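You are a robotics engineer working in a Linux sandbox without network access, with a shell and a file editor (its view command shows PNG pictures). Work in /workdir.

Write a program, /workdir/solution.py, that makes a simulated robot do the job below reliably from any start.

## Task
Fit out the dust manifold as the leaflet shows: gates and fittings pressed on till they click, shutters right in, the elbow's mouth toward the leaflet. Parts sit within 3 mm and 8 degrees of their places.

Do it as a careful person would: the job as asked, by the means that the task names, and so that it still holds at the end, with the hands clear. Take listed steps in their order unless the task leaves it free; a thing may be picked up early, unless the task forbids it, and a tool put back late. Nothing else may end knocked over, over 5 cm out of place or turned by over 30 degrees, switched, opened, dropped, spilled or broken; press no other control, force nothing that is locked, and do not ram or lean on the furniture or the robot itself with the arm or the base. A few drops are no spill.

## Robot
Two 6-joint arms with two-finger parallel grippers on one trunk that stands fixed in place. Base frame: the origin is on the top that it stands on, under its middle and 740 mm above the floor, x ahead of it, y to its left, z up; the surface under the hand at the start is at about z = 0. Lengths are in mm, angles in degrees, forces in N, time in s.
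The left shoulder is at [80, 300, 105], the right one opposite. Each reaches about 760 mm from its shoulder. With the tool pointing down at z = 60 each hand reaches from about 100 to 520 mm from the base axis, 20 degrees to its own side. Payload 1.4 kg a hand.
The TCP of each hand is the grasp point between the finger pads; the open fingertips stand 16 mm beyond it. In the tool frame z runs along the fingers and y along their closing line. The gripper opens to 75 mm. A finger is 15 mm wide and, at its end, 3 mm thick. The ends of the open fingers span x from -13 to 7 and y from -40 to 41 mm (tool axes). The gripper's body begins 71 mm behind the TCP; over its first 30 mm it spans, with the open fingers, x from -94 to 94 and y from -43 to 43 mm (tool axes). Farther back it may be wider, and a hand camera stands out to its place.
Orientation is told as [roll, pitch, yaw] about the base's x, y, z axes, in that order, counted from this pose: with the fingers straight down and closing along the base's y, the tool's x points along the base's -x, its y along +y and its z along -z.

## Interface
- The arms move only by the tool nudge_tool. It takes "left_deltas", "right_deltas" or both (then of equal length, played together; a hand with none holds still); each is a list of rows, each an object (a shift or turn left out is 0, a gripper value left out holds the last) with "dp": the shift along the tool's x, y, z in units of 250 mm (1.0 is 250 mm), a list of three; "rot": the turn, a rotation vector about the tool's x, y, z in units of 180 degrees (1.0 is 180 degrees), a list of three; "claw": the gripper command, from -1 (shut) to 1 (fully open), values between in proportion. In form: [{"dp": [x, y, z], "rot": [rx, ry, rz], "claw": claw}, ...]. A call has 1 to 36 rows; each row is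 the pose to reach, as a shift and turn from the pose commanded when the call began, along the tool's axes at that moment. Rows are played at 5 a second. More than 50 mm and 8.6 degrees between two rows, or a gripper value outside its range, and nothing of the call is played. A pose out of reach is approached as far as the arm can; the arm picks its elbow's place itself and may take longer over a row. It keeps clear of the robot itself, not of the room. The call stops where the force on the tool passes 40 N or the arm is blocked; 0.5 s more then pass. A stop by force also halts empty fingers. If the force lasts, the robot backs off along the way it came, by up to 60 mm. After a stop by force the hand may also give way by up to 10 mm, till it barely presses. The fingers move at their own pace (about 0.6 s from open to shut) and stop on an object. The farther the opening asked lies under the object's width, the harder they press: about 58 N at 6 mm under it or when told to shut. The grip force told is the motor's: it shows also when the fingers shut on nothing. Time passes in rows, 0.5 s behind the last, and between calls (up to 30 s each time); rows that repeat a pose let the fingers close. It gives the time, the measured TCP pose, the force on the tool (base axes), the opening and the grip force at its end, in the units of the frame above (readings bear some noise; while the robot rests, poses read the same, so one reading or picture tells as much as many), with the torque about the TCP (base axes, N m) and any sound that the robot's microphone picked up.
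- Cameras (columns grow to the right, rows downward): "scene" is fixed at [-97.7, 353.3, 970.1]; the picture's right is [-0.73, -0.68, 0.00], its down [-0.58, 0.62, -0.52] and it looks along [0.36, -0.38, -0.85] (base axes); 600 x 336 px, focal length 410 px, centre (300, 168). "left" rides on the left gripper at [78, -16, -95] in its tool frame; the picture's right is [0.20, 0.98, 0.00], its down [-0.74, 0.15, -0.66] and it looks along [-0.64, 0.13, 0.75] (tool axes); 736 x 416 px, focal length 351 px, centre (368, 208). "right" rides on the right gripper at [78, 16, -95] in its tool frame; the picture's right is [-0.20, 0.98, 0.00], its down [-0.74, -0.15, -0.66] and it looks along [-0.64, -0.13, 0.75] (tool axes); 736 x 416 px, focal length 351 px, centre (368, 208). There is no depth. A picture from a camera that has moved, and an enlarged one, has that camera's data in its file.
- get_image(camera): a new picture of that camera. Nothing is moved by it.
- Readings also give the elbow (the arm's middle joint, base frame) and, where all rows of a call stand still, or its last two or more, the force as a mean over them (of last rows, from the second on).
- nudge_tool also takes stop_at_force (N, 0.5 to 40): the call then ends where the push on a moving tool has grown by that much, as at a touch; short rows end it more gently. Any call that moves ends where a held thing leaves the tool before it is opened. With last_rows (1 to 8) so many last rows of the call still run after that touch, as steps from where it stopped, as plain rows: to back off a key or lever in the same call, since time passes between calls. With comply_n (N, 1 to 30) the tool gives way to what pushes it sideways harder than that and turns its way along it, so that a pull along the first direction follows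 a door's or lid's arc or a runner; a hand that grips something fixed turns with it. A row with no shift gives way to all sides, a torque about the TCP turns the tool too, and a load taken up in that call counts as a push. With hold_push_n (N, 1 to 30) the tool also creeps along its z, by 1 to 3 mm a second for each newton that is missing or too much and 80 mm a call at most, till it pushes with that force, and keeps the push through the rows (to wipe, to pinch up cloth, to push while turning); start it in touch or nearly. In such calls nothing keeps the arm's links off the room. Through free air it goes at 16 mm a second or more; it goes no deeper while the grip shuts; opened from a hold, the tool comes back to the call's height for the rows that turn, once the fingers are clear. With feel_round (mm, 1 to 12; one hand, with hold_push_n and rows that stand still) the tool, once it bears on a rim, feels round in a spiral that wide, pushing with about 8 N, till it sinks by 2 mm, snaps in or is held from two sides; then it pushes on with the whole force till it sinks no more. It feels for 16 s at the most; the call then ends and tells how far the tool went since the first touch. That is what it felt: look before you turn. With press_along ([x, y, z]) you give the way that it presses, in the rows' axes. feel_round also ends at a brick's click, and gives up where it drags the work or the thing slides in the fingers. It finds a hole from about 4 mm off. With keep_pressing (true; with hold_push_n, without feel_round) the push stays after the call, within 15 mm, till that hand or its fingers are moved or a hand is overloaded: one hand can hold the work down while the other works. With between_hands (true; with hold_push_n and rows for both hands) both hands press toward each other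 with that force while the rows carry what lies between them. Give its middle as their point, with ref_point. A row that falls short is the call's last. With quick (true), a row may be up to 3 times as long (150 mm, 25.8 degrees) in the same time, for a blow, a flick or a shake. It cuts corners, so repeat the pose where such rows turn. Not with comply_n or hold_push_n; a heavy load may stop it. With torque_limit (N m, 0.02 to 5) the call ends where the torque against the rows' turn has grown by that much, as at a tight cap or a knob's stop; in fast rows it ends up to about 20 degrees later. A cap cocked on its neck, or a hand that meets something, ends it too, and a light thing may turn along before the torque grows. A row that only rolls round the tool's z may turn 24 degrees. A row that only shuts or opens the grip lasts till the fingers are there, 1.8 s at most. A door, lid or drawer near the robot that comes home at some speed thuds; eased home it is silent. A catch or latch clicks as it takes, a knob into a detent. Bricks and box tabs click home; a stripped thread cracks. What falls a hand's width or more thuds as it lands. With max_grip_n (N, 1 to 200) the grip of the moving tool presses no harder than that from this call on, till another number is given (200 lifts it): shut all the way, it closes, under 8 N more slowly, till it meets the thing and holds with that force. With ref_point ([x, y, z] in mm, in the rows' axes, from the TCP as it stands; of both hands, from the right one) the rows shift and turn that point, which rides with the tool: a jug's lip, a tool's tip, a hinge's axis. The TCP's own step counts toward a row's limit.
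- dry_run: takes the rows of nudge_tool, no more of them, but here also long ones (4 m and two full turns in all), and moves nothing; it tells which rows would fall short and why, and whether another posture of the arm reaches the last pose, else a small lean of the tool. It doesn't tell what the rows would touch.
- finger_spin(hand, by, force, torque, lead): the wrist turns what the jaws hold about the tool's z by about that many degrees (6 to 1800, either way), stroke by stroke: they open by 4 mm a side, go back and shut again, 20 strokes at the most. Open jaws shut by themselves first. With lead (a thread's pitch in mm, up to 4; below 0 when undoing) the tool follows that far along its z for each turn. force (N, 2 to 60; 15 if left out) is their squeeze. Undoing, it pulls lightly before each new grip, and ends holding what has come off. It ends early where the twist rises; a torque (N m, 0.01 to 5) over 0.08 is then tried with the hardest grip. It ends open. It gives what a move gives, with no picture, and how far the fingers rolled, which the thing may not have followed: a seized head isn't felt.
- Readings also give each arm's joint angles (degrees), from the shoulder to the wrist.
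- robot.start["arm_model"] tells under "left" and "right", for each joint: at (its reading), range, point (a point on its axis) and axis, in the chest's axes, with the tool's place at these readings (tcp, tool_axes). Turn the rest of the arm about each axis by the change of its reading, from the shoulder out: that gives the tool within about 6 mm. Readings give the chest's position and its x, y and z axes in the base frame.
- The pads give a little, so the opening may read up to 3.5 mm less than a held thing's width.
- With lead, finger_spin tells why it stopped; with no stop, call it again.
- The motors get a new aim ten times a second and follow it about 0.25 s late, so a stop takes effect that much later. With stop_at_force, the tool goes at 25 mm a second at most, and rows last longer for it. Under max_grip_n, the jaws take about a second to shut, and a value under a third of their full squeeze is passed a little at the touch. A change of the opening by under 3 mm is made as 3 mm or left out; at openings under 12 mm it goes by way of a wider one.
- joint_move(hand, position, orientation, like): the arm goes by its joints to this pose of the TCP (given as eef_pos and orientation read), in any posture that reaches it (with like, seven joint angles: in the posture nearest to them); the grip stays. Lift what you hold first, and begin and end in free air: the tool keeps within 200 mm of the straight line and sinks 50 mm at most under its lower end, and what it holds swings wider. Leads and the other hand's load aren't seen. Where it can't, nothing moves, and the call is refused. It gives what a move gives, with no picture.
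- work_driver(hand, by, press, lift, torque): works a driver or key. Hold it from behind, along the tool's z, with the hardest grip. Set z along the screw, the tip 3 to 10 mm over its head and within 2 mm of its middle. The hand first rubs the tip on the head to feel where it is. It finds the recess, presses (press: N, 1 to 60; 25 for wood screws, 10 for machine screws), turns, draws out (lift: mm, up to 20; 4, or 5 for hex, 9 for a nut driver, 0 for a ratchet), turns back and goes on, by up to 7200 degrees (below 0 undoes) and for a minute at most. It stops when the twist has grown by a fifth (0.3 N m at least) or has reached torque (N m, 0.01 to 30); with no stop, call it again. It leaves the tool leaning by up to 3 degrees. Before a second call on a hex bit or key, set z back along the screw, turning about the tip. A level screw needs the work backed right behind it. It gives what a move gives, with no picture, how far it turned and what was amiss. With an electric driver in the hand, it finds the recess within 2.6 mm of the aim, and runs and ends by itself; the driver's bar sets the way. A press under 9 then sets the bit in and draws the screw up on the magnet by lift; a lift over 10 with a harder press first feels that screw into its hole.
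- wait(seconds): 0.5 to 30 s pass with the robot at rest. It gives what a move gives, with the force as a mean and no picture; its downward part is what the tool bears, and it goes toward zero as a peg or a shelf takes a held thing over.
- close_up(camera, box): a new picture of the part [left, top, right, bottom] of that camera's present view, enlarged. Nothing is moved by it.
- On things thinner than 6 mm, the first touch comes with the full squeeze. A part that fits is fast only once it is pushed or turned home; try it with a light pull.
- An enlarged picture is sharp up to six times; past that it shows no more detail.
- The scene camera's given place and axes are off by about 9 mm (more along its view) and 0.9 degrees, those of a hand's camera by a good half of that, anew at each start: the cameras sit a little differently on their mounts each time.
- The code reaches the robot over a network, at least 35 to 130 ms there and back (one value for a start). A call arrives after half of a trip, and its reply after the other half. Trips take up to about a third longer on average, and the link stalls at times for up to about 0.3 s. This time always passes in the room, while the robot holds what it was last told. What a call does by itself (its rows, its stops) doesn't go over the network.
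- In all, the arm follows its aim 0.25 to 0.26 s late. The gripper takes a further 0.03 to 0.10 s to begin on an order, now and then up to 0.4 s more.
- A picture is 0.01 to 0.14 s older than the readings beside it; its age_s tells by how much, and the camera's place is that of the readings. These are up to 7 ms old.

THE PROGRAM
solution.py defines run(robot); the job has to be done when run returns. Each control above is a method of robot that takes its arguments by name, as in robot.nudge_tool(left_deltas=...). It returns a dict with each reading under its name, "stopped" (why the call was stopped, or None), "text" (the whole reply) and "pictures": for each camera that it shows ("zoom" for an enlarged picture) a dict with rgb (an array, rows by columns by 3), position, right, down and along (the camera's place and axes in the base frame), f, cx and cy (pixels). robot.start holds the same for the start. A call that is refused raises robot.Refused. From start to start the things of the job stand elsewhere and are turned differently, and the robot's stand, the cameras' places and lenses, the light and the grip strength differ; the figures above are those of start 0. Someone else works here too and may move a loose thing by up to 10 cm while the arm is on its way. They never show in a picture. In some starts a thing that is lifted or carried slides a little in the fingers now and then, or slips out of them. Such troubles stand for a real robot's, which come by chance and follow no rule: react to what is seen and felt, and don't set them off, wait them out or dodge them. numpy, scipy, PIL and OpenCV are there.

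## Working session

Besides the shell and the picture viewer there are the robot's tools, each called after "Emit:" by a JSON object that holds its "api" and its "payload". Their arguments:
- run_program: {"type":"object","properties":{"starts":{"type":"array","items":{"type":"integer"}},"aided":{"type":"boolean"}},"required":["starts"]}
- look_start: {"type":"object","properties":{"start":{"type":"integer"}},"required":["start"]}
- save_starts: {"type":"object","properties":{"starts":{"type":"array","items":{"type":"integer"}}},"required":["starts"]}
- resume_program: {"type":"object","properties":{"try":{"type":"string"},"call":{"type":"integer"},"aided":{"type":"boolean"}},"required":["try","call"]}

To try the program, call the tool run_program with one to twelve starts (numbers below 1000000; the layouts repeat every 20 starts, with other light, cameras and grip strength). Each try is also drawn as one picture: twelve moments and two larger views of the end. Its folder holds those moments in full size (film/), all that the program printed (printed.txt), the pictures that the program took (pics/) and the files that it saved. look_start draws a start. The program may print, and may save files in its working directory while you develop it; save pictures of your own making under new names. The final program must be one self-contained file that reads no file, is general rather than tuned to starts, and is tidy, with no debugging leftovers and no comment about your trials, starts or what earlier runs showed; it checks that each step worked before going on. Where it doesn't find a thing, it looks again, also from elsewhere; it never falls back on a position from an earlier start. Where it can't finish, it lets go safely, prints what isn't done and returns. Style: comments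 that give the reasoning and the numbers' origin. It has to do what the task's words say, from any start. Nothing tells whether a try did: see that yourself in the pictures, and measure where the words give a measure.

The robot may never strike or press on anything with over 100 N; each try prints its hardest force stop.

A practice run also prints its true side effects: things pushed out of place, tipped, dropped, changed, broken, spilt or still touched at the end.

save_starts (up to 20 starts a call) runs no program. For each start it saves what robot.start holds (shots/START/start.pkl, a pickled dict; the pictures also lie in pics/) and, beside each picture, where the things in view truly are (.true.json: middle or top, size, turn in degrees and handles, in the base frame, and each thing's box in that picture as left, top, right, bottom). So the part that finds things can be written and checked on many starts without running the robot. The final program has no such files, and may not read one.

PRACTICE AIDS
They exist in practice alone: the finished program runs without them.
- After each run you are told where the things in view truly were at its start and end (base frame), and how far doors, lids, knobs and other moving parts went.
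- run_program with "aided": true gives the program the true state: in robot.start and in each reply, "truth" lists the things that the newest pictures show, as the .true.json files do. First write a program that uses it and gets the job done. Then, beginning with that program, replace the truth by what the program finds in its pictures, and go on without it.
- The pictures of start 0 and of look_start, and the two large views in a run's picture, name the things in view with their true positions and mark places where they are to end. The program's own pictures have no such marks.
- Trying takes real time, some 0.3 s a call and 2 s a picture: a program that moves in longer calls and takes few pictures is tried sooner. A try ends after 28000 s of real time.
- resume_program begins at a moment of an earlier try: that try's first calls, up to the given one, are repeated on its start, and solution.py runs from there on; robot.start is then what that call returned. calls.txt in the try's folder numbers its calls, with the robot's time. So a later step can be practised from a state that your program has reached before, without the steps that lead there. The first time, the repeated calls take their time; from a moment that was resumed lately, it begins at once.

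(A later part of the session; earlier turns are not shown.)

```bash
cd /workdir && cat s/10_geometry.py s/30_gripper.py; cat build.sh d/dev.py d/full.py
```

```text
import copy
import itertools

import cv2
import numpy as np
from scipy.optimize import least_squares
from scipy.spatial.transform import Rotation


# ---------------------------------------------------------------------------------------------
# Poses: 4 x 4 matrices (or stacks of them), in mm and degrees.

UP = np.array([0, 0, 1.0])


def turn(axis, degrees):
    a = np.radians(degrees)
    T = np.tile(np.eye(4), np.shape(a) + (1, 1))
    i, j = (axis + 1) % 3, (axis + 2) % 3
    T[..., i, i], T[..., i, j], T[..., j, i], T[..., j, j] = np.cos(a), -np.sin(a), np.sin(a), np.cos(a)
    return T


def rx(degrees):
    return turn(0, degrees)


def ry(degrees):
    return turn(1, degrees)


def rz(degrees):
    return turn(2, degrees)


def shift(x, y, z):
    T = np.tile(np.eye(4), np.broadcast(x, y, z).shape + (1, 1))
    T[..., 0, 3], T[..., 1, 3], T[..., 2, 3] = x, y, z
    return T


def inv(T):
    I = np.zeros_like(T)
    I[..., :3, :3] = np.swapaxes(T[..., :3, :3], -1, -2)
    I[..., :3, 3:] = -I[..., :3, :3] @ T[..., :3, 3:]
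    I[..., 3, 3] = 1
    return I


def apply(T, points):
    points = np.asarray(points, float)
    if points.ndim == 1:
        return T[..., :3, :3] @ points + T[..., :3, 3]
    return points @ np.swapaxes(T[..., :3, :3], -1, -2) + T[..., None, :3, 3]


def norm(v):
    return np.linalg.norm(v, axis=-1)


def unit(v):
    return v / np.maximum(norm(v), 1e-9)[..., None]


def dot(a, b):
    return np.einsum('...i,...i->...', a, b)


def rotvec(T):
    return Rotation.from_matrix(T[..., :3, :3]).as_rotvec(degrees=True)


def twist(change, pivot):
    """The motion that turns by the rotation vector change[3:] about the pivot and shifts by change[:3]."""
    T = np.eye(4)
    T[:3, :3] = Rotation.from_rotvec(change[3:], degrees=True).as_matrix()
    T[:3, 3] = pivot + change[:3] - T[:3, :3] @ pivot
    return T


def between(A, B, point=(0, 0, 0)):
    """How a point of pose A shifts, and how A turns, on the way to pose B."""
    return np.r_[apply(B, point) - apply(A, point), rotvec(B @ inv(A))]


def heading(v):
    return np.degrees(np.arctan2(v[..., 1], v[..., 0]))


def wrapped(degrees):
    return (degrees + 180) % 360 - 180


# ---------------------------------------------------------------------------------------------
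# Solids, for keeping clear of things: (frame, half sizes in x, y, z, rounding about z).

def box(x0, x1, y0, y1, z0, z1):
    return shift((x0 + x1) / 2, (y0 + y1) / 2, (z0 + z1) / 2), ((x1 - x0) / 2, (y1 - y0) / 2, (z1 - z0) / 2, 0)


def drum(radius, z0, z1):
    return shift(0, 0, (z0 + z1) / 2), (0, 0, (z1 - z0) / 2, radius)


def placed(T, solids):
    return [(T @ frame, size) for frame, size in solids]


def clearance(solids, balls):
    """The gap between each ball (x, y, z, radius) and the nearest solid; gaps over 60 mm are told as 60."""
    flat = balls.reshape(-1, 4)
    gap = np.full(len(flat), 60.0)
    for frame, (a, b, c, rounding) in solids:
        near = np.flatnonzero(norm(flat[:, :3] - frame[:3, 3]) - flat[:, 3] < 60 + np.hypot(np.hypot(a, b) + rounding, c))
        if len(near):
            p = np.abs((flat[near, :3] - frame[:3, 3]) @ frame[:3, :3]) - (a, b, c)
            out = np.maximum(p, 0)
            side = np.hypot(out[:, 0], out[:, 1]) + np.minimum(np.maximum(p[:, 0], p[:, 1]), 0) - rounding
            d = np.hypot(np.maximum(side, 0), out[:, 2]) + np.minimum(np.maximum(side, p[:, 2]), 0)
            gap[near] = np.minimum(gap[near], d - flat[near, 3])
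    return gap.reshape(balls.shape[:-1])


def screened(solids, eye, points):
    """Which lines of sight pass through one of the solids, each taken as a box."""
    hit = np.zeros(np.broadcast(eye[..., 0], points[..., 0]).shape, bool)
    for frame, (a, b, c, rounding) in solids:
        half = np.array([a + 0.9 * rounding, b + 0.9 * rounding, c])
        start, way = (eye - frame[:3, 3]) @ frame[:3, :3], (points - eye) @ frame[:3, :3] + 1e-9
        t0, t1 = (-half - start) / way, (half - start) / way
        hit |= np.maximum(np.minimum(t0, t1).max(-1), 0) < np.minimum(np.maximum(t0, t1).min(-1), 1)
    return hit


def carried(T, balls):
    points = apply(T, balls[:, :3])
    return np.concatenate([points, np.broadcast_to(balls[:, 3:], points.shape[:-1] + (1,))], axis=-1)


# ---------------------------------------------------------------------------------------------
# The arms' links. Lengths and ranges are those of robot.start["arm_model"]; side is 1 for the
# left arm and -1 for the right, and the six angles count the same way on both.

DOWN = np.diag([-1.0, 1.0, -1.0, 1.0])          # the tool pointing straight down
JOINT_AXES = (2, 1, 1, 1, 0, 2)
LOWEST = np.array([-148.0, -88, 21, -88, -88, -118])      # the elbow is kept short of straight, which is 14
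HIGHEST = np.array([148.0, 118, 175, 88, 88, 118])


def links(side, q):
    """The frames behind each of the six joints, and the tool's."""
    q = np.moveaxis(np.asarray(q, float), -1, 0)
    base = shift(60, 300 * side, 105) @ rz(q[0])
    upper = base @ shift(20, 0, 0) @ ry(q[1])
    fore = upper @ shift(0, 0, 264) @ ry(q[2] - 90)
    wrist = fore @ shift(245, 0, 60) @ ry(q[3] - 90)
    knuckle = wrist @ shift(0, 0, -74) @ rx(q[4])
    hand = knuckle @ rz(q[5])
    return base, upper, fore, wrist, knuckle, hand, hand @ DOWN @ shift(44, 0, 166.3)


def tool_pose(side, q):
    return links(side, q)[-1]


def joint_angles(side, T):
    """The joint angles that put the tool at T, elbow up; NaN where it is out of reach."""
    w = apply(T, (-44, 0, -166.3)) - (60, 300 * side, 105)
    swing = heading(w)
    M = rz(-swing) @ T @ DOWN
    pitch = np.arctan2(M[..., 0, 2], M[..., 2, 2])
    r, z = np.hypot(w[..., 0], w[..., 1]) - 20 + 74 * np.sin(pitch), w[..., 2] + 74 * np.cos(pitch)
    upper, fore = 264.0, np.hypot(245, 60)
    cosine = (r * r + z * z - upper ** 2 - fore ** 2) / (2 * upper * fore)
    bend = np.arccos(np.where(np.abs(cosine) <= 1, cosine, np.nan))
    lift = np.arctan2(r, z) - np.arctan2(fore * np.sin(bend), upper + fore * np.cos(bend))
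    elbow = bend + np.arctan2(60, 245)
    rest = [lift, elbow, pitch + np.pi - lift - elbow, np.arcsin(np.clip(-M[..., 1, 2], -1, 1)),
            np.arctan2(M[..., 1, 0], M[..., 1, 1])]
    return np.stack([swing] + [np.degrees(a) for a in rest], axis=-1)


def jacobian(side, q, point):
    """Shift (mm) and turn (degrees) of a point that rides on the tool, per degree of each joint."""
    frames = links(side, q)
    axes = np.array([frame[:3, k] for frame, k in zip(frames, JOINT_AXES)])
    arms = np.array([point - frame[:3, 3] for frame in frames[:6]])
    return np.r_[np.radians(np.cross(axes, arms)).T, axes.T]


# ---------------------------------------------------------------------------------------------
# The gripper in the tool's frame, as measured in its own and in the other hand's camera. The
# right gripper is the mirror image of the left.

FINGER_BACK = np.array([(-63, -94), (-60, -94), (-52, -74.3), (-40, -54.7), (-25, -39.3), (-10, -24.6),
                        (5, -14.0), (16, -3.7)])        # (z, x) along the edge that is far from the camera


def finger_rings(side, opening, near):
    """Cross sections of the finger that is nearer to the camera, or of the other one."""
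    base = [(-63, 24.2), (-54.5, 23.6)] if near else [(-60.5, 21.8), (-47.9, 20.8)]
    outer = np.array(base + [(-12.1, 7.1), (16, 2.7)])
    rings = []
    for z in sorted(set(outer[:, 0]) | set(FINGER_BACK[2:, 0])):
        x0, x1 = np.interp(z, *FINGER_BACK.T), np.interp(z, [-60, 16], [9.3, 7])
        y0, y1 = np.interp(z, [-52, -10], [3.7, 0]), np.interp(z, *outer.T)
        y2 = min(y1, y0 + np.interp(z, [-60, -50, 16], [21, 9, 2]))
        ring = np.array([(x0, y0, z), (x1, y0, z), (x1, y1, z), (x0, y2, z)]) + (0, opening / 2, 0)
        rings.append((ring * (1, -1, 1))[::-1] if near == (side > 0) else ring)
    return rings


def finger_skins(side, opening):
    return [loft(finger_rings(side, opening, near), caps=True) for near in (True, False)]


def gripper_skins(side, opening):
    """All of the gripper that its camera can see: the fingers, the far finger's rack and the palm."""
    rack = sorted((side * (opening / 2 - 37), side * (opening / 2 + 26)))
    return finger_skins(side, opening) + [block(-94, 11, *rack, -72, -60), block(-90, 4, -46, 46, -100, -68)]


def gripper_balls(side, opening):
    """Points on the fingers' faces, and balls that fill the palm, the motors and the camera on its stalk."""
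    balls = []
    for z in (16, 11, 5, -3, -12, -25, -40, -52, -62):
        x0 = np.interp(z, *FINGER_BACK.T)
        faces = np.interp(z, [-52, -10], [3.7, 0]), np.interp(z, [-54, -12, 16], [24, 7.1, 2.7])
        balls += [(x, s * (y + opening / 2), z, 0) for x in np.linspace(x0, 7.5, int(2 - x0 / 11))
                  for y in faces for s in (1, -1)]
    balls += [(x, y, -74, 12) for x in (-80, -55, -30, -5) for y in (-32, 0, 32)]
    balls += [(-44, 0, z, 33) for z in (-100, -135, -170)] + [(-82, 0, -100, 20)]
    balls += [(86, -18 * side, -105, 18)] + [(x, -x / 5 * side, x / 8 - 118, 10) for x in (0, 20, 40, 60)]
    return np.array(balls, float)


def arm_balls(side, q):
    """Balls that fill the arm from the middle of its upper link to the wrist's motor."""
    _, upper, fore, wrist = links(side, q)[:4]
    return np.concatenate([
        carried(upper, np.array([(0, 0, z, 45.0) for z in (110, 160, 210, 264)])),
        carried(fore, np.array([(x, 0, 60, 42.0) for x in (20, 75, 130, 185, 245)])),
        carried(wrist, np.array([(0, 0, -40, 36.0), (62, 0, -74, 42.0), (55, 0, -30, 30.0)]))], axis=-2)


def arm_solids(side, q):
    """Solids round an arm: its foot and upper link, as wide as dry_run keeps the hand off them, and the rest."""
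    _, upper, fore, wrist, _, _, tool = links(side, q)
    near = placed(shift(60, 300 * side, 0), [drum(50, 0, 140), box(-35, 40, -110, 110, 0, 66)])
    near += placed(upper, [drum(48, -45, 300)])
    far = placed(fore, [box(-35, 280, -45, 45, -35, 100)]) + placed(wrist, [box(-40, 105, -45, 45, -115, 35)])
    return near, far + placed(tool, [box(-100, 20, -62, 62, -205, 16), box(20, 105, -40, 40, -125, -85)])


#!/bin/bash
# usage: build.sh [dev files...]   (no args: final build)
cd /workdir
if [ $# = 0 ]; then cat s/*.py | grep -vE '^\s*(dbg|show|checkpoint)\(' > solution.py; else cat s/*.py > solution.py; fi
for f in "$@"; do cat d/$f.py >> solution.py; done
python3 -m py_compile solution.py && wc solution.py
import pickle as _pickle, time as _time
np.set_printoptions(precision=2, suppress=True, linewidth=170)
class Rec:
    def __init__(s, robot):
        s._r = robot; s.start = robot.start; s.Refused = robot.Refused; s.n = 0; s.truth = robot.start.get('truth'); s.t = 0
        s.f = open('log.pkl', 'wb'); s.put('start', {}, robot.start)
    def put(s, name, kw, r):
        r = dict(r); r.pop('text', None) if name != 'dry_run' and not r.get('stopped') else None
        if 'pictures' in r:
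            r['pictures'] = {c: dict(p, rgb=cv2.imencode('.png', p['rgb'])[1].tobytes()) for c, p in r['pictures'].items()}
        _pickle.dump((s.n, name, kw, r), s.f); s.f.flush()
    def note(s, tag, **kw):
        _pickle.dump((s.n, 'note:' + tag, kw, {}), s.f); s.f.flush()
    def __getattr__(s, name):
        fn = getattr(s._r, name)
        def call(**kw):
            s.n += 1
            r = fn(**kw); s.put(name, kw, r)
            s.truth = r.get('truth', s.truth); s.t = r.get('time_s', s.t)
            for k, v in r.items():
                if ('heard' in k and v != 'snap'): print(f'  [{s.n}] {k}: {v}')
            return r
        return call
_dbg = open('debug.txt', 'w')
def dbg(*a): print(*a, file=_dbg, flush=True)
def euler(T): return np.r_[T[:3, 3], Rotation.from_matrix(T[:3, :3]).as_euler('xyz', degrees=True)]
_look = Arm.look
def _look2(self, at=None, reach=0):
    v = _look(self, at, reach); v.n = self.robot.n
    self.robot.note('look', arm=self.name, camera=v.pose, tool=self.tool, opening=self.opening, bare=self.bare, offset=self.offset, grip=self.grip, part=str(self.part))
    return v
Arm.look = _look2
_add = Calibration.add
def _add2(self, arm, fit):
    before = between(fit.pose, self.manifold, (0, 0, DECK)) if self.sightings else 0
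    _add(self, arm, fit)
    P = arm.tool @ arm.mount @ inv(fit.view.pose) @ fit.pose
    dbg(f'[{arm.robot.n}] sight {arm.name} {fit.score:.2f} q', np.round(arm.q), 'miss', before, '->', between(P, self.manifold, (0, 0, DECK)))
    arm.robot.note('calib', values=self.values.copy(), mounts=self.mounts, manifold=self.manifold)
Calibration.add = _add2
_play = Arm.play
def _play2(self, aims, opening=None, **o):
    q0 = self.bare
    try: _play(self, aims, opening, **o)
    finally:
        self.robot.note('play', arm=self.name, aim=np.array(aims[-1]), lag=self.lag, bare=self.bare, q0=q0, rows=len(aims), force=self.force)
        if np.abs(self.lag).max() > 3 and self.part is None: dbg(f'  [{self.robot.n}] big lag', self.lag, 'at', self.aim)
Arm.play = _play2
def state_of(S):
    return dict(n=S.arms[0].robot.n, values=S.calibration.values.copy(), mounts=S.calibration.mounts, sightings=list(S.calibration.sightings), leaflet=S.leaflet,
                arms=[{k: _pickle.loads(_pickle.dumps(v)) for k, v in vars(a).items() if k not in ('robot', 'part', 'lens', 'partner')} | dict(held=a.part and S.parts.index(a.part), f=a.lens.f) for a in S.arms],
                parts=[{k: v for k, v in vars(p).items() if k not in ('kind', 'move')} | dict(move=p.move and dict(vars(p.move), part=None, arm=S.arms.index(p.move.arm))) for p in S.parts], random=S.random.bit_generator.state)
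def checkpoint(S, tag):
    dbg(f'[{S.arms[0].robot.n}] checkpoint', tag)
    S.arms[0].robot.note('checkpoint', label=tag, state=state_of(S))
def show(view, tag, items):
    _robot.note('show', view=view.n, label=tag, poses=[(getattr(m, 'name', None), P) for m, P in items], camera=view.pose)
def named(W):
    for p in W.parts: p.kind.mesh.name = p.kind.name
    W.collar.name, W.mesh.name = 'collar', 'manifold'
def resumed(robot, blob):
    import base64, zlib
    st = _pickle.loads(zlib.decompress(base64.b64decode(blob))); robot.n = st['n']; arms = []
    stages = make_stages(make_kinds()); parts = sum(stages, [])
    for s in st['arms']:
        a = Arm.__new__(Arm); a.heard_pop_at = None; vars(a).update(s); a.robot = robot; a.adrift = True; a.part = None if s['held'] is None else parts[s['held']]
        a.lens = View(dict(f=s['f'], cx=368, cy=208, rgb=np.zeros((416, 736, 3), np.uint8)), np.eye(4)); arms.append(a)
    W = Worker(arms, parts)
    for p, s in zip(parts, st['parts']):
        vars(p).update(s)
        if 'upset' not in s: p.upset = p.last_place is not None
        if p.move: m = Move.__new__(Move); vars(m).update(p.move, part=p, arm=arms[p.move['arm']]); p.move = m
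    W.calibration.values, W.calibration.mounts, W.calibration.sightings, W.leaflet = st['values'], st['mounts'], st['sightings'], st['leaflet']
    W.random.bit_generator.state = st['random']
    vars(W).update(st.get('extra', {}))
    return W, stages
_run = run
def run(robot):
    global _robot, MOST_STEPS
    _robot = robot = Rec(robot); t0 = _time.time()
    if 'BLOB' in globals():
        W, stages = resumed(robot, BLOB); named(W); MOST_STEPS = MOVES
        work(W, stages, list(PORTS * 2)); stand_down(W)
        print('done', [str(p) for p in W.parts if not p.fitted])
    else:
        _run(robot)
    print(robot.n, robot.t, round(_time.time() - t0), round(_time.process_time()))
_winit = Worker.__init__
def _winit2(self, *a): _winit(self, *a); named(self)
Worker.__init__ = _winit2
_cal = Worker.calibrate
def _cal2(self): _cal(self); _robot.note('search')
Worker.calibrate = _cal2
```

```bash
cd /workdir && ls runs | tail -15; cat tmp/t81.py; cat tmp/t80.py; cat tmp/slips3.py; cat dl.py; cat ed.py
```

```text
024_start56
024_start58
024_start59
025_start59
026_start59
027_start13
027_start15
027_start16
027_start17
027_start42
027_start44
027_start46
027_start56
027_start58
027_start59
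exec(open('/workdir/dl.py').read())
import re
ok=[]
def own(side,q,w):
    B=carried(tool_pose(side,q),gripper_balls(side,w));S=arm_solids(side,q)[0]
    return np.array([clearance([s],B).min() for s in S])
for d in sorted(glob.glob('runs/02[347]*'))+sorted(glob.glob('runs/019*')):
    run=os.path.basename(d)
    L=load(run,False);last=None
    for n,name,kw,r in L:
        if name=='nudge_tool': last=(kw,r)
        if name=='note:play':
            kw0,r0=last;side=1 if kw['arm']=='left' else -1;w=r0[kw['arm']+'_grip_width']
            t=[v for k,v in r0.items() if 'out of reach' in k]
            if t:
                if 'body' in str(t): print(run,n,kw['arm'],'at',kw['bare'].round(),own(side,kw['bare'],w).round(),'aim',kw['aim'].round(),own(side,kw['aim'],w).round(),str(t)[:90])
            elif kw['aim'][2]>105: 
                c=own(side,kw['aim'],w)
                if c.min()<25: ok.append((c.min(),run,n,kw['aim'].round(),c.round()))
for o in sorted(ok,key=lambda o:o[0])[:25]: print(o[1:])
exec(open('/workdir/dl.py').read())
# carry heights with the old and the new route
src=open('tmp/60_old.py').read();G=dict(globals());exec(src,G);old=G['Table'].route
K=make_kinds();rows=[]
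for run in sys.argv[1:]:
    for st in states(run)[5:]:
        S=restore_at(st,K)
        if any(a.part for a in S.arms): continue
        todo=next((t for t in ([p for p in stg if not p.fitted] for stg in (S.parts[:4],S.parts[4:8],S.parts[8:])) if t),[])
        todo=[p for p in todo if p.pose is not None and p.facing_known]
        if not todo: continue
        m=S.plan(todo[-1])
        if not m: continue
        a=m.arm;a.partner.bare=home(a.partner)-a.partner.offset
        a.bare=joint_angles(a.side,shift(0,0,HOVER)@m.part.pose@m.grip)-a.offset;a.part,a.grip,a.opening=m.part,inv(m.grip),m.width
        goal=joint_angles(a.side,(m.target@shift(-76,0,0) if m.port and m.part.kind.name=='shutter' else shift(0,0,HOVER+4)@m.release)@m.grip);o=[]
        for f in (old,Table.route):
            t=time.time();r=f(S,a,goal,BERTH) or f(S,a,goal,BERTH/2);t=time.time()-t
            if r is None: o+=[-1,t,0];continue
            r=[a.q]+r;qs=np.concatenate([np.linspace(x,y,9) for x,y in zip(r,r[1:])]);P=carried(tool_pose(a.side,qs),hand_balls(a))
            o+=[P[...,2].min(1).max(),t,norm(np.diff(tool_pose(a.side,qs)[:,:3,3],axis=0)).sum()]
        print(run,st['n'],str(m.part),m.port,np.round(o,1));rows.append(o)
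print(np.mean(rows,0),np.percentile(rows,90,0))
exec(open('/workdir/dl.py').read())
import re
for d in sorted(glob.glob('runs/'+sys.argv[1])):
    run=os.path.basename(d)
    try: L=load(run,False)
    except Exception as e: continue
    heads=[]
    try:
        n0=0
        for l in open(d+'/debug.txt'):
            m=re.match(r'\s*\[(\d+)\]',l)
            if m: n0=int(m[1])
            if l.startswith('=='): heads.append((n0,l.split()))
    except Exception: pass
    t_grip=None;prev={}
    for i,(n,name,kw,r) in enumerate(L):
        if name=='nudge_tool':
            side='left' if 'left_deltas' in kw else 'right';rows=kw[side+'_deltas']
            if rows[0].get('claw')==-1: t_grip=r['time_s'];ng=n
            if r.get('stopped') and 'left the tool' in r['stopped'] and t_grip:
                h=[x for m,x in heads if m<=n][-1];at=np.array(r[side+'_eef_pos'])
                col,kind=h[1:3];land=None
                before=[t['centre'] for e in L[:i] for t in e[3].get('truth',[]) or []]
                for e in L[i+1:i+400]:
                    ts=[t for t in e[3].get('truth',[]) or [] if kind and kind in t['name'] and (kind!='gate' or t['name'].startswith(col)) and (kind!='shutter' or all(norm(np.subtract(t['centre'],b))>3 for b in before))]
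                    if ts: land=np.array(ts[0]['centre']);break
                ro,pi,ya=r[side+'_orientation'];T=rz(ya)@ry(pi)@rx(ro)@DOWN
                if land is None: continue
                print(run[:3],run[9:],n,kind,'lean',h[5],'w',h[7],'s %.1f'%(r['time_s']-t_grip),'z',round(at[2]),'toolz',T[:3,2].round(1),'toolx',T[:3,0].round(1),'move',(at-prev[side]).round(),'throw',(land-at)[:2].round(),round(norm((land-at)[:2])),r[side+'_grip_width'],re.search(r'row \d+',r['stopped'])[0],len(rows))
            prev[side]=np.array(r[side+'_eef_pos'])
# development: load the library and helpers
import glob,pickle,time,os,sys,json
for f in sorted(glob.glob('/workdir/s/*.py')): exec(compile(open(f).read(),f,'exec'))
np.set_printoptions(precision=2,suppress=True,linewidth=170)
def load(run,decode=True):
    f=(glob.glob(f'/workdir/runs/{run}/log.pkl') or sorted(glob.glob(f'/workdir/runs/{run}*/log.pkl')))[0];out=[]
    with open(f,'rb') as h:
        while True:
            try: e=pickle.load(h)
            except EOFError: break
            if decode:
              for p in e[3].get('pictures',{}).values(): p['rgb']=cv2.imdecode(np.frombuffer(p['rgb'],np.uint8),1)
            out.append(e)
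    return out
def draw(view,items,k=1,flip=True):
    im=cv2.resize(np.clip(view.image,0,255).astype(np.uint8),None,fx=k,fy=k,interpolation=cv2.INTER_CUBIC)
    for n,it in enumerate(items):
        m,P=it[:2];col=it[2] if len(it)>2 else (255,0,255)
        e=Edges(view,m,P,[(a[0],a[1]) for j,a in enumerate(items) if j!=n] if len(items)<4 else (),most=3000)
        for u in (e.place(P)[0]+.5)*k-.5 if len(e.at) else []: cv2.circle(im,tuple(np.round(u*16).astype(int).tolist()),10,col,-1,cv2.LINE_AA,4)
    return np.ascontiguousarray(im[::-1,::-1]) if flip else im
def label(im,text): return cv2.putText(np.ascontiguousarray(im),text,(4,14),0,.45,(255,0,255),1,cv2.LINE_AA)
def save(ims,path='/workdir/tmp/m.png',cols=2,w=None):
    if w: ims=[cv2.resize(i,(w,int(i.shape[0]*w/i.shape[1])),interpolation=cv2.INTER_AREA) for i in ims]
    H=max(i.shape[0] for i in ims);W=max(i.shape[1] for i in ims);R=-(-len(ims)//cols);M=np.zeros((H*R,W*min(cols,len(ims)),3),np.uint8)
    for k,i in enumerate(ims): M[k//cols*H:k//cols*H+i.shape[0],k%cols*W:k%cols*W+i.shape[1]]=i
    cv2.imwrite(path,M[:,:,::-1])
def euler(T): return np.r_[T[:3,3],Rotation.from_matrix(T[:3,:3]).as_euler('xyz',degrees=True)]
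def views(run,want=None):
    """the logged looks: View with .n,.arm,.info,.truth; .final = pose by the last calibration"""
    L=load(run,False);out=[];cal=([e[2] for e in L if e[1]=='note:calib'] or [None])[-1];phase='cal'
    for n,name,kw,r in L:
        if 'pictures' in r and name in('get_image','close_up'): pic=r['pictures'].get('zoom') or r['pictures'][kw['camera']];truth=r.get('truth')
        if name=='note:search': phase='search'
        if name=="note:look" and (want is None or n in want):
            pic=dict(pic,rgb=cv2.imdecode(np.frombuffer(pic["rgb"],np.uint8),1))
            v=View(pic,kw['camera']);side=1 if kw['arm']=='left' else -1;v.blank(gripper_skins(side,kw['opening']),kw['tool'])
            v.n,v.arm,v.info,v.truth,v.side,v.phase,v.rgb=n,kw['arm'],kw,truth,side,phase,pic['rgb'];v.manifold=cal and cal['manifold'];out.append(v)
    return out
def calviews(run):
    """views with the pose given by the run's last calibration"""
    L=load(run,False);cal=[e[2] for e in L if e[1]=='note:calib'][-1];V=views(run);things={}
    for e in L:
        for t in e[3].get('truth',[]): things[(t['name'],tuple(t['centre']))]=t
    for v in V:
        k=int(v.side<0);x=cal['values'][9*k:9*k+9]
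        v.pose=tool_pose(v.side,v.info['bare']+x[:6])@twist(np.r_[0,0,0,x[6:]],np.zeros(3))@cal['mounts'][k];v.things=list(things.values())
    return V
def kind_of(name):
    for key,k,c in (('shutter','shutter','steel'),('gate','gate',name.split()[0]),('elbow','elbow','black'),('reducer','reducer','grey'),('cuff','cuff','orange'),('blanking','cap','white')):
        if key in name: return k,c
    return None,None
def silhouette(v,mesh,P):
    m=np.zeros(v.blind.shape,np.uint8)
    for tri in np.round(v.pixels(mesh.facing(inv(v.pose)@P))*8).astype(np.int32): cv2.fillConvexPoly(m,tri,1,8,3)
    return m
class FakeArm(Arm):
    def __init__(s,side): s.side=side;s.name='left' if side>0 else 'right';s.offset=np.zeros(6);s.part=s.grip=s.mount=None;s.opening=2.;s.bare=home(s)
def all_parts(K): return sum(make_stages(K),[])
def fake_scout(run,K):
    L=load(run,False);cal=[e[2] for e in L if e[1]=='note:calib'][-1];V=calviews(run)
    arms=[FakeArm(1),FakeArm(-1)]
    for k,a in enumerate(arms): a.mount=cal['mounts'][k];a.offset=cal['values'][9*k:9*k+6];a.lens=View(dict(f=V[0].f,cx=368,cy=208,rgb=np.zeros((416,736,3),np.uint8)),np.eye(4))
    S=Planner(arms,all_parts(K));S.calibration.values=cal['values'];S.calibration.sightings=[(0,)]*5+[(1,)]*5
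    class F: pass
    fits=[]
    for v in V:
        if v.phase=='cal': f=F();f.view=v;f.pose=v.manifold;fits.append(f)
    S.leaflet=placed(find_leaflet(fits[:10]),LEAFLET)
    return S,V
def pose_arms(S,v):
    a=S.arms[int(v.side<0)];a.bare=v.info['bare'];a.opening=v.info['opening'];o=a.partner;o.bare=home(o)-o.offset;return a
def restore(run,label=None,K=None):
    st=[e[2]['state'] for e in load(run,False) if e[1]=='note:checkpoint' and (label is None or e[2]['label']==label)][-1]
    K=K or make_kinds();arms=[FakeArm(1),FakeArm(-1)];S=Worker(arms,all_parts(K))
    for a,s in zip(arms,st['arms']):
        vars(a).update(s);a.part=None if s['held'] is None else S.parts[s['held']];a.lens=View(dict(f=s['f'],cx=368,cy=208,rgb=np.zeros((416,736,3),np.uint8)),np.eye(4))
    for p,s in zip(S.parts,st['parts']):
        vars(p).update(s)
        vars(p).pop("port",None)
        if p.move: m=Move.__new__(Move);vars(m).update(p.move,part=p,arm=arms[p.move['arm']]);p.move=m
    S.calibration.values,S.calibration.mounts,S.calibration.sightings,S.leaflet=st['values'],st['mounts'],st['sightings'],st['leaflet'];S.random.bit_generator.state=st['random']
    return S
def dbg(*a): pass
def show(*a): pass
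def restore_at(st,K):
    arms=[FakeArm(1),FakeArm(-1)];S=Worker(arms,all_parts(K))
    for a,s in zip(arms,st['arms']):
        vars(a).update(s);a.part=None if s['held'] is None else S.parts[s['held']];a.lens=View(dict(f=s['f'],cx=368,cy=208,rgb=np.zeros((416,736,3),np.uint8)),np.eye(4))
    for p,s in zip(S.parts,st['parts']):
        vars(p).update(s)
        if p.move: m=Move.__new__(Move);vars(m).update(p.move,part=p,arm=arms[p.move['arm']]);p.move=m
    S.calibration.values,S.calibration.mounts,S.calibration.sightings,S.leaflet=st['values'],st['mounts'],st['sightings'],st['leaflet'];S.random.bit_generator.state=st['random']
    return S
def states(run): return [e[2]['state'] for e in load(run,False) if e[1]=='note:checkpoint']
def sub(p,old,new,n=1):
    p='/workdir/'+p;s=open(p).read();assert s.count(old)>=1,(p,old);open(p,'w').write(s.replace(old,new) if n==0 else s.replace(old,new,n))
def cut(p,start,end,new):
    p='/workdir/'+p;s=open(p).read();a=s.index(start);b=s.index(end,a) if end else len(s);open(p,'w').write(s[:a]+new+s[b:])
```

```bash
cd /workdir && for d in runs/027_*; do echo "== $d"; grep -v '^\s*\[' $d/printed.txt | cut -c1-170 | head -24; done
```

```text
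== runs/027_start13
Setback: the green gate is not where it was.
Setback: the right arm was stopped: stopped in row 5 (right hand): the held thing left the tool; the commanded pose is now the measured one.
Setback: the left arm finds no way.
Setback: the right arm was stopped: stopped in row 14 (right hand): the held thing left the tool; the commanded pose is now the measured one.
Setback: the left arm was stopped: stopped in row 5 (left hand): the held thing left the tool; the commanded pose is now the measured one.
Setback: the black elbow is not where it was.
Setback: no way is found to take the grey reducer.
Setback: no way is found to take the grey reducer.
Setback: no way is found to take the grey reducer.
Setback: no way is found to take the grey reducer.
Setback: no way is found to take the grey reducer.
The manifold is fitted out.
833 1741.3 1742 222
== runs/027_start15
Setback: the left arm was stopped: stopped in row 5 (left hand): the held thing left the tool; the commanded pose is now the measured one.
Setback: the blue gate is not where it was.
Setback: the blue gate is not where it was.
Setback: no way is found to take the blue gate.
Setback: it cannot be made out which way round the blue gate lies.
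Setback: it cannot be made out which way round the blue gate lies.
Setback: it cannot be made out which way round the blue gate lies.
Setback: it cannot be made out which way round the blue gate lies.
Setback: it cannot be made out which way round the blue gate lies.
Setback: it cannot be made out which way round the blue gate lies.
Setback: it cannot be made out which way round the blue gate lies.
Setback: it cannot be made out which way round the blue gate lies.
Setback: it cannot be made out which way round the blue gate lies.
Setback: it cannot be made out which way round the blue gate lies.
Setback: it cannot be made out which way round the blue gate lies.
Setback: the blue gate is not where it was.
Setback: it cannot be made out which way round the blue gate lies.
Setback: no way is found to take the blue gate.
Setback: the blue gate is not where it was.
Setback: it cannot be made out which way round the blue gate lies.
Setback: it cannot be made out which way round the blue gate lies.
Giving up: there were too many setbacks.
Not done: 1 blue gate not fitted; 4 steel shutter not fitted; 1 black elbow not fitted; 1 grey reducer not fitted; 1 orange cuff not fitted; 1 white cap not fitted; the s
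1630 4041.3 3376 874
== runs/027_start16
Setback: the left arm was stopped: stopped in row 5 (left hand): the held thing left the tool; the commanded pose is now the measured one.
Setback: the right arm was stopped: stopped in row 3 (right hand): the held thing left the tool; the commanded pose is now the measured one.
Setback: the right arm was stopped: right hand out of reach, approached as far as the arm can.
Setback: the right arm was stopped: right hand out of reach, approached as far as the arm can.
Setback: the right arm was stopped: right hand out of reach, approached as far as the arm can.
Setback: the right arm was stopped: right hand out of reach, approached as far as the arm can.
Setback: the right arm was stopped: right hand out of reach, approached as far as the arm can.
Setback: the right arm was stopped: right hand out of reach, approached as far as the arm can.
Setback: the right arm was stopped: right hand out of reach, approached as far as the arm can.
Setback: the right arm was stopped: right hand out of reach, approached as far as the arm can.
Setback: the right arm was stopped: stopped in row 6 (right hand): the held thing left the tool; the commanded pose is now the measured one.
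The manifold is fitted out.
861 1768.8 1753 213
== runs/027_start17
Setback: the right arm was stopped: stopped in row 5 (right hand): the held thing left the tool; the commanded pose is now the measured one.
Setback: the right arm was stopped: stopped in row 5 (right hand): the held thing left the tool; the commanded pose is now the measured one.
Setback: the right arm was stopped: stopped in row 5 (right hand): the held thing left the tool; the commanded pose is now the measured one.
The yellow gate has come off.
Setback: the right arm was stopped: stopped in row 4 (right hand): the held thing left the tool; the commanded pose is now the measured one.
Setback: the right arm was stopped: stopped in row 12 (right hand): the held thing left the tool; the commanded pose is now the measured one.
Setback: the fingers missed the grey reducer.
Setback: the right arm was stopped: stopped in row 5 (right hand): the held thing left the tool; the commanded pose is now the measured one.
Setback: the grey reducer is not where it was.
The manifold is fitted out.
894 1799.7 1776 221
== runs/027_start42
Setback: it cannot be made out which way round the red gate lies.
Setback: the steel shutter is not where it was.
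Setback: the left arm was stopped: stopped in row 5 (left hand): the held thing left the tool; the commanded pose is now the measured one.
Setback: the left arm was stopped: stopped in row 9 (left hand): the held thing left the tool; the commanded pose is now the measured one.
Setback: the right arm was stopped: stopped in row 8 (right hand): the held thing left the tool; the commanded pose is now the measured one.
Setback: the black elbow is not where it was.
The manifold is fitted out.
873 1803.4 1834 246
== runs/027_start44
Setback: the right arm was stopped: stopped in row 5 (right hand): the held thing left the tool; the commanded pose is now the measured one.
Setback: the steel shutter is not where it was.
The manifold is fitted out.
851 1709.0 1752 211
== runs/027_start46
Setback: the steel shutter is not where it was.
Setback: the left arm was stopped: stopped in row 7 (left hand): the held thing left the tool; the commanded pose is now the measured one.
Setback: the black elbow is not where it was.
Setback: the left arm was stopped: stopped in row 5 (left hand): the held thing left the tool; the commanded pose is now the measured one.
Setback: the black elbow is not where it was.
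The manifold is fitted out.
743 1525.0 1518 171
== runs/027_start56
Setback: the right arm finds no way.
Setback: the green gate is not where it was.
Setback: the right arm was stopped: stopped in row 4 (right hand): the held thing left the tool; the commanded pose is now the measured one.
Setback: the right arm was stopped: stopped in row 5 (right hand): the held thing left the tool; the commanded pose is now the measured one.
Setback: the steel shutter does not go into its seat.
Setback: the right arm was stopped: right hand out of reach, approached as far as the arm can.
Setback: the right arm was stopped: right hand out of reach, approached as far as the arm can.
Setback: the right arm was stopped: right hand out of reach, approached as far as the arm can.
Setback: the right arm was stopped: right hand out of reach, approached as far as the arm can.
Setback: the right arm was stopped: right hand out of reach, approached as far as the arm can.
The manifold is fitted out.
1055 2203.4 2141 269
== runs/027_start58
Setback: the red gate is not where it was.
Setback: the right arm was stopped: stopped in row 5 (right hand): the held thing left the tool; the commanded pose is now the measured one.
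Setback: the right arm was stopped: stopped in row 4 (right hand): the held thing left the tool; the commanded pose is now the measured one.
Setback: the blue gate is not where it was.
Setback: the blue gate is not where it was.
Setback: the steel shutter is not where it was.
Setback: the right arm was stopped: stopped in row 4 (right hand): the held thing left the tool; the commanded pose is now the measured one.
The manifold is fitted out.
727 1528.5 1585 196
== runs/027_start59
Setback: the blue gate is not where it was.
Setback: the left arm was stopped: stopped in row 7 (left hand): the held thing left the tool; the commanded pose is now the measured one.
Setback: the left arm was stopped: stopped in row 12 (left hand): the held thing left the tool; the commanded pose is now the measured one.
Setback: the steel shutter is not where it was.
Setback: the steel shutter is not where it was.
The manifold is fitted out.
962 2031.5 1947 242
```

```bash
cd /workdir && export OMP_NUM_THREADS=1 OPENBLAS_NUM_THREADS=1; python3 tmp/t81.py 2>&1 | cut -c1-220
```

```text
023_start56 946 right at [-13. -21. 133.  63.   7.  21.] [11. 60. -4.] aim [-17. -16. 140.  53.   8.  24.] [ 4. 45. -8.] ["row 1 (row 1: the arm would meet the robot's body; short by 4.0 mm and 1.0 degrees)"]
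024_start56 614 right at [-73. -50. 144.  63. -12. -40.] [20. -2.  2.] aim [-72. -39. 142.  65. -13. -38.] [24. -8.  7.] ["row 1 (row 1: the arm would meet the robot's body; short by 5.0 mm and 7.0 degrees)"]
024_start56 756 right at [-98. -19. 133.  80.  23. 106.] [41. -8. 23.] aim [-92. -18. 142.  67.  21.  99.] [ 34. -17.   7.] ["row 1 (row 1: the arm would meet the robot's body; short by 16.0 mm and 4.0 degrees)"]
024_start56 829 right at [-98. -23. 135.  76.  25.  92.] [33. -7. 14.] aim [-93. -22. 145.  63.  23.  83.] [ 26. -21.  -2.] ["row 1 (row 1: the arm would meet the robot's body; short by 17.0 mm and 2.0 degrees)"]
024_start56 894 right at [-69. -44. 141.  67. -14. -58.] [14. -4. -1.] aim [-71. -46. 143.  68. -17. -54.] [  7. -10.  -8.] ["row 17 (row 17: the arm would meet the robot's body; short by 10.0 mm and 2.0 degrees)"]
027_start16 539 right at [-89. -15. 130.  71.   2. -23.] [54. -1. 32.] aim [-86. -11. 136.  60.   0. -23.] [37.  7. 29.] ["row 1 (row 1: the arm would meet the robot's body; short by 8.0 mm and 1.0 degrees)"]
027_start16 544 right at [-73. -48. 143.  65. -11. -36.] [19. -1.  7.] aim [-73. -40. 143.  64. -11. -37.] [ 23. -10.   4.] ["row 1 (row 1: the arm would meet the robot's body; short by 4.0 mm and 2.0 degrees)"]
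027_start16 552 right at [-96. -19. 132.  80.  23. 106.] [43. -3. 25.] aim [-92. -18. 140.  69.  22. 102.] [ 40. -12.  14.] ["row 1 (row 1: the arm would meet the robot's body; short by 6.0 mm and 3.0 degrees)"]
027_start16 558 right at [-70. -36. 138.  65. -16. -53.] [32.  5. 17.] aim [-70. -35. 141.  68. -17. -55.] [ 15. -15.  -2.] ["row 6 (row 6: the arm would meet the robot's body; short by 19.0 mm and 4.0 degrees)"]
027_start16 567 right at [-99. -24. 134.  77.  23.  93.] [36. -4. 17.] aim [-92. -22. 143.  65.  23.  87.] [ 33. -14.   3.] ["row 1 (row 1: the arm would meet the robot's body; short by 4.0 mm and 1.0 degrees)"]
027_start16 573 right at [-68. -32. 137.  70. -18. -71.] [28. -3. 12.] aim [-66. -31. 139.  71. -19. -73.] [ 16. -13.  -3.] ["row 9 (row 9: the arm would meet the robot's body; short by 14.0 mm and 3.0 degrees)"]
027_start16 580 right at [-76. -13. 135.  64.   2.  25.] [13.  3. -1.] aim [-76. -12. 138.  60.   3.  24.] [ 2.  5. -7.] ["row 8 (row 8: the arm would meet the robot's body; short by 7.0 mm and 0.0 degrees)"]
027_start16 587 right at [-90. -16. 130.  71.   2. -35.] [55. -0. 31.] aim [-89. -12. 138.  60.   1. -36.] [56. -1. 32.] ["row 2 (row 2: the arm would meet the robot's body; short by 7.0 mm and 1.0 degrees)"]
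027_start56 758 right at [-72. -41. 142.  66. -12. -36.] [19. -9.  5.] aim [-71. -39. 141.  67. -13. -37.] [21. -8.  7.] ["row 3 (row 3: the arm would meet the robot's body; short by 3.0 mm and 2.0 degrees)"]
027_start56 762 right at [-69. -36. 139.  69. -15. -49.] [21. -3.  8.] aim [-68. -35. 141.  68. -18. -57.] [ 15. -16.  -1.] ["row 3 (row 3: the arm would meet the robot's body; short by 10.0 mm and 6.0 degrees)"]
027_start56 771 right at [-97. -20. 132.  81.  23. 106.] [39. -3. 20.] aim [-92. -17. 140.  69.  22. 103.] [ 39. -13.  15.] ["row 1 (row 1: the arm would meet the robot's body; short by 3.0 mm and 1.0 degrees)"]
027_start56 777 right at [-98. -23. 134.  77.  23.  94.] [38. -5. 19.] aim [-93. -21. 143.  65.  24.  88.] [ 34. -13.   4.] ["row 1 (row 1: the arm would meet the robot's body; short by 7.0 mm and 1.0 degrees)"]
027_start56 784 right at [-69. -32. 137.  68. -18. -70.] [33.  2. 18.] aim [-67. -31. 140.  71. -20. -69.] [ 16. -14.  -2.] ["row 7 (row 7: the arm would meet the robot's body; short by 17.0 mm and 5.0 degrees)"]
019_start13 516 left at [-82.  53.  72.  77.  64. -44.] [60. 60. 60.] aim [-85.  57.  80.  84.  61. -45.] [60. 60. 60.] ["row 6 (row 6: the arm would meet the robot's body; short by 16.0 mm and 6.0 degrees)"]
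('027_start16', 565, array([-99., -23., 135.,  76.,  23.,  92.]), array([34., -8., 14.]))
('027_start16', 596, array([-72., -13., 139.,  60.,  -0.,  35.]), array([21., -8., 14.]))
('027_start16', 599, array([-74., -12., 141.,  57.,   2.,  38.]), array([25., -8., 16.]))
('027_start16', 594, array([-74., -13., 139.,  61.,   2.,  38.]), array([25., -8., 19.]))
('027_start56', 775, array([-98., -23., 134.,  76.,  24.,  93.]), array([35., -7., 16.]))
('027_start16', 597, array([-74., -12., 141.,  57.,   2.,  36.]), array([21., -6., 12.]))
('027_start16', 600, array([-74., -12., 141.,  57.,   2.,  38.]), array([25., -6., 16.]))
('023_start56', 944, array([-14., -21., 134.,  63.,   8.,  23.]), array([ 8., 60., -5.]))
('027_start16', 592, array([-71., -16., 131.,  71.,   2.,  38.]), array([45., -5., 28.]))
('024_start56', 754, array([-98., -19., 132.,  80.,  23., 108.]), array([42., -5., 25.]))
('027_start16', 537, array([-89., -15., 130.,  72.,   3., -23.]), array([54., -4., 28.]))
('024_start56', 827, array([-98., -23., 134.,  77.,  25.,  91.]), array([34., -4., 17.]))
('027_start16', 550, array([-96., -19., 132.,  80.,  23., 109.]), array([43., -3., 26.]))
('027_start16', 603, array([-70., -35., 138.,  68.,  -3.,  34.]), array([22., -3.,  9.]))
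('027_start56', 757, array([-73., -50., 143.,  65., -13., -39.]), array([19., -3.,  4.]))
('024_start56', 613, array([-73., -50., 145.,  62., -13., -41.]), array([21., -2., -0.]))
('027_start16', 372, array([-16., -27., 132.,  61.,   4.,   9.]), array([16., 60., -1.]))
('024_start56', 826, array([-99., -35., 137.,  74.,  25.,  91.]), array([27., -1., 10.]))
('027_start16', 598, array([-74., -14., 136.,  61.,  -0.,  36.]), array([28., -1., 22.]))
('024_start44', 466, array([ 12.,  13., 139.,  66.,  15., -16.]), array([10.,  0., 16.]))
('023_start56', 93, array([ 94., -42., 141.,  73., -36., -88.]), array([12., 18.,  0.]))
('027_start56', 769, array([-97., -19., 131.,  82.,  23., 107.]), array([43.,  0., 26.]))
('027_start16', 585, array([-90., -17., 130.,  72.,   3., -36.]), array([49.,  0., 26.]))
('019_start16', 648, array([-90., -14., 131.,  70.,   2., -21.]), array([49.,  1., 30.]))
('024_start56', 967, array([-87., -11., 138.,  59.,   0., -22.]), array([30.,  1., 22.]))
```

```bash
cd /workdir && grep -n "==\|SETBACK" runs/027_start16/debug.txt | tail -32 | cut -c1-230
```

```text
178:== steel shutter right lean 22 width 25.6 to yellow [ 442.47 -185.19   78.5     0.      0.      3.6 ] from [ 310.39 -579.93   -0.54   -1.19    0.79   -5.88]
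201:== steel shutter left lean 134 width 46.0 to None [ 328.82 -124.94    0.      0.      0.    -33.79] from [ 220.07  -51.97   21.79 -179.45   13.62 -168.08]
211:== steel shutter right lean 30 width 25.6 to red [436.82 -95.37  78.5    0.     0.     3.6 ] from [ 330.06 -130.5    -0.47    0.36   -1.13  -30.98]
221:[444] SETBACK the right arm was stopped: stopped in row 3 (right hand): the held thing left the tool; the commanded pose is now the measured one
223:== steel shutter right lean 22 width 25.6 to red [436.82 -95.37  78.5    0.     0.     3.6 ] from [366.14 -90.68   0.48   0.36  -3.07   2.79]
258:== orange cuff right lean 22 width 49 to green [ 497.51 -271.91   89.1     0.      0.    -71.4 ] from [130.1  141.34   2.15  -1.04  -0.07   1.81]
279:== white cap right lean 0 width 49 to None [ 363.74 -378.42    0.      0.      0.     -4.27] from [  90.77 -460.6    -0.05   -0.7    -0.07    1.01]
281:[539] SETBACK the right arm was stopped: right hand out of reach, approached as far as the arm can
283:== white cap right lean 22 width 49 to blue [ 503.16 -361.73   89.1     0.      0.     93.6 ] from [  93.72 -467.55    2.79   -1.22    0.54    1.21]
284:[544] SETBACK the right arm was stopped: right hand out of reach, approached as far as the arm can
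286:== white cap right lean 22 width 49 to blue [ 503.16 -361.73   89.1     0.      0.    -26.4 ] from [  93.72 -467.55    2.79   -1.22    0.54    1.21]
289:[552] SETBACK the right arm was stopped: right hand out of reach, approached as far as the arm can
291:== white cap right lean 22 width 49 to blue [ 503.16 -361.73   89.1     0.      0.     93.6 ] from [  92.92 -467.89    3.03   -0.94    0.16    0.5 ]
292:[558] SETBACK the right arm was stopped: right hand out of reach, approached as far as the arm can
294:== white cap right lean 22 width 49 to blue [ 503.16 -361.73   89.1     0.      0.    -11.4 ] from [  92.92 -467.89    3.03   -0.94    0.16    0.5 ]
296:[567] SETBACK the right arm was stopped: right hand out of reach, approached as far as the arm can
298:== white cap right lean 22 width 49 to blue [ 503.16 -361.73   89.1     0.      0.     93.6 ] from [  92.91 -469.31    3.72   -1.4     0.3     1.19]
299:[573] SETBACK the right arm was stopped: right hand out of reach, approached as far as the arm can
301:== white cap right lean 0 width 49 to None [ 219.12 -550.44    0.      0.      0.   -104.72] from [  92.91 -469.31    3.72   -1.4     0.3     1.19]
303:[580] SETBACK the right arm was stopped: right hand out of reach, approached as far as the arm can
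305:== white cap right lean 0 width 49 to None [ 353.28 -412.05    0.      0.      0.      9.59] from [  93.91 -466.07    2.26   -1.38   -0.4     1.18]
307:[587] SETBACK the right arm was stopped: right hand out of reach, approached as far as the arm can
309:== white cap right lean 0 width 49 to None [251.36 -61.29   0.     0.     0.   172.47] from [  94.36 -468.04    2.64   -1.75    0.34    2.14]
320:== white cap right lean 22 width 49 to blue [ 503.16 -361.73   89.1     0.      0.     48.6 ] from [250.95 -62.92   1.29   0.5    0.29 171.84]
326:[628] SETBACK the right arm was stopped: stopped in row 6 (right hand): the held thing left the tool; the commanded pose is now the measured one
330:== white cap right lean 22 width 49 to blue [ 503.16 -361.73   89.1     0.      0.    -86.4 ] from [351.2  -69.05  -0.51  -0.3    0.07   3.74]
349:== black elbow left lean -52 width 45.0 to None [ 240.41 -195.17   27.53  -99.17  -10.86   50.71] from [530.54 185.02  22.49 -99.06 -11.78 156.89]
360:== black elbow left lean -52 width 49.0 to None [211.54 -61.55   0.     0.     0.   129.56] from [ 241.08 -198.82   29.39  -98.98  -11.76   50.18]
370:== black elbow right lean 22 width 49.0 to red [486.22 -92.26  89.1    0.     0.     3.6 ] from [208.47 -56.33   3.94   0.72  -0.68 152.19]
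388:== grey reducer right lean 142 width 53 to None [ 191.56  116.04   28.61  180.     76.   -127.51] from [ 672.38 -562.28   28.16  179.92   76.66  113.12]
400:== grey reducer left lean 66 width 28 to None [353.73 -49.93   0.     0.     0.   -43.5 ] from [ 199.24  114.47   33.3   179.87   76.02 -120.8 ]
410:== grey reducer right lean 22 width 49 to yellow [ 491.87 -182.08   89.1     0.      0.    -41.4 ] from [356.69 -48.36   1.34  -0.41   0.48 -43.61]
```

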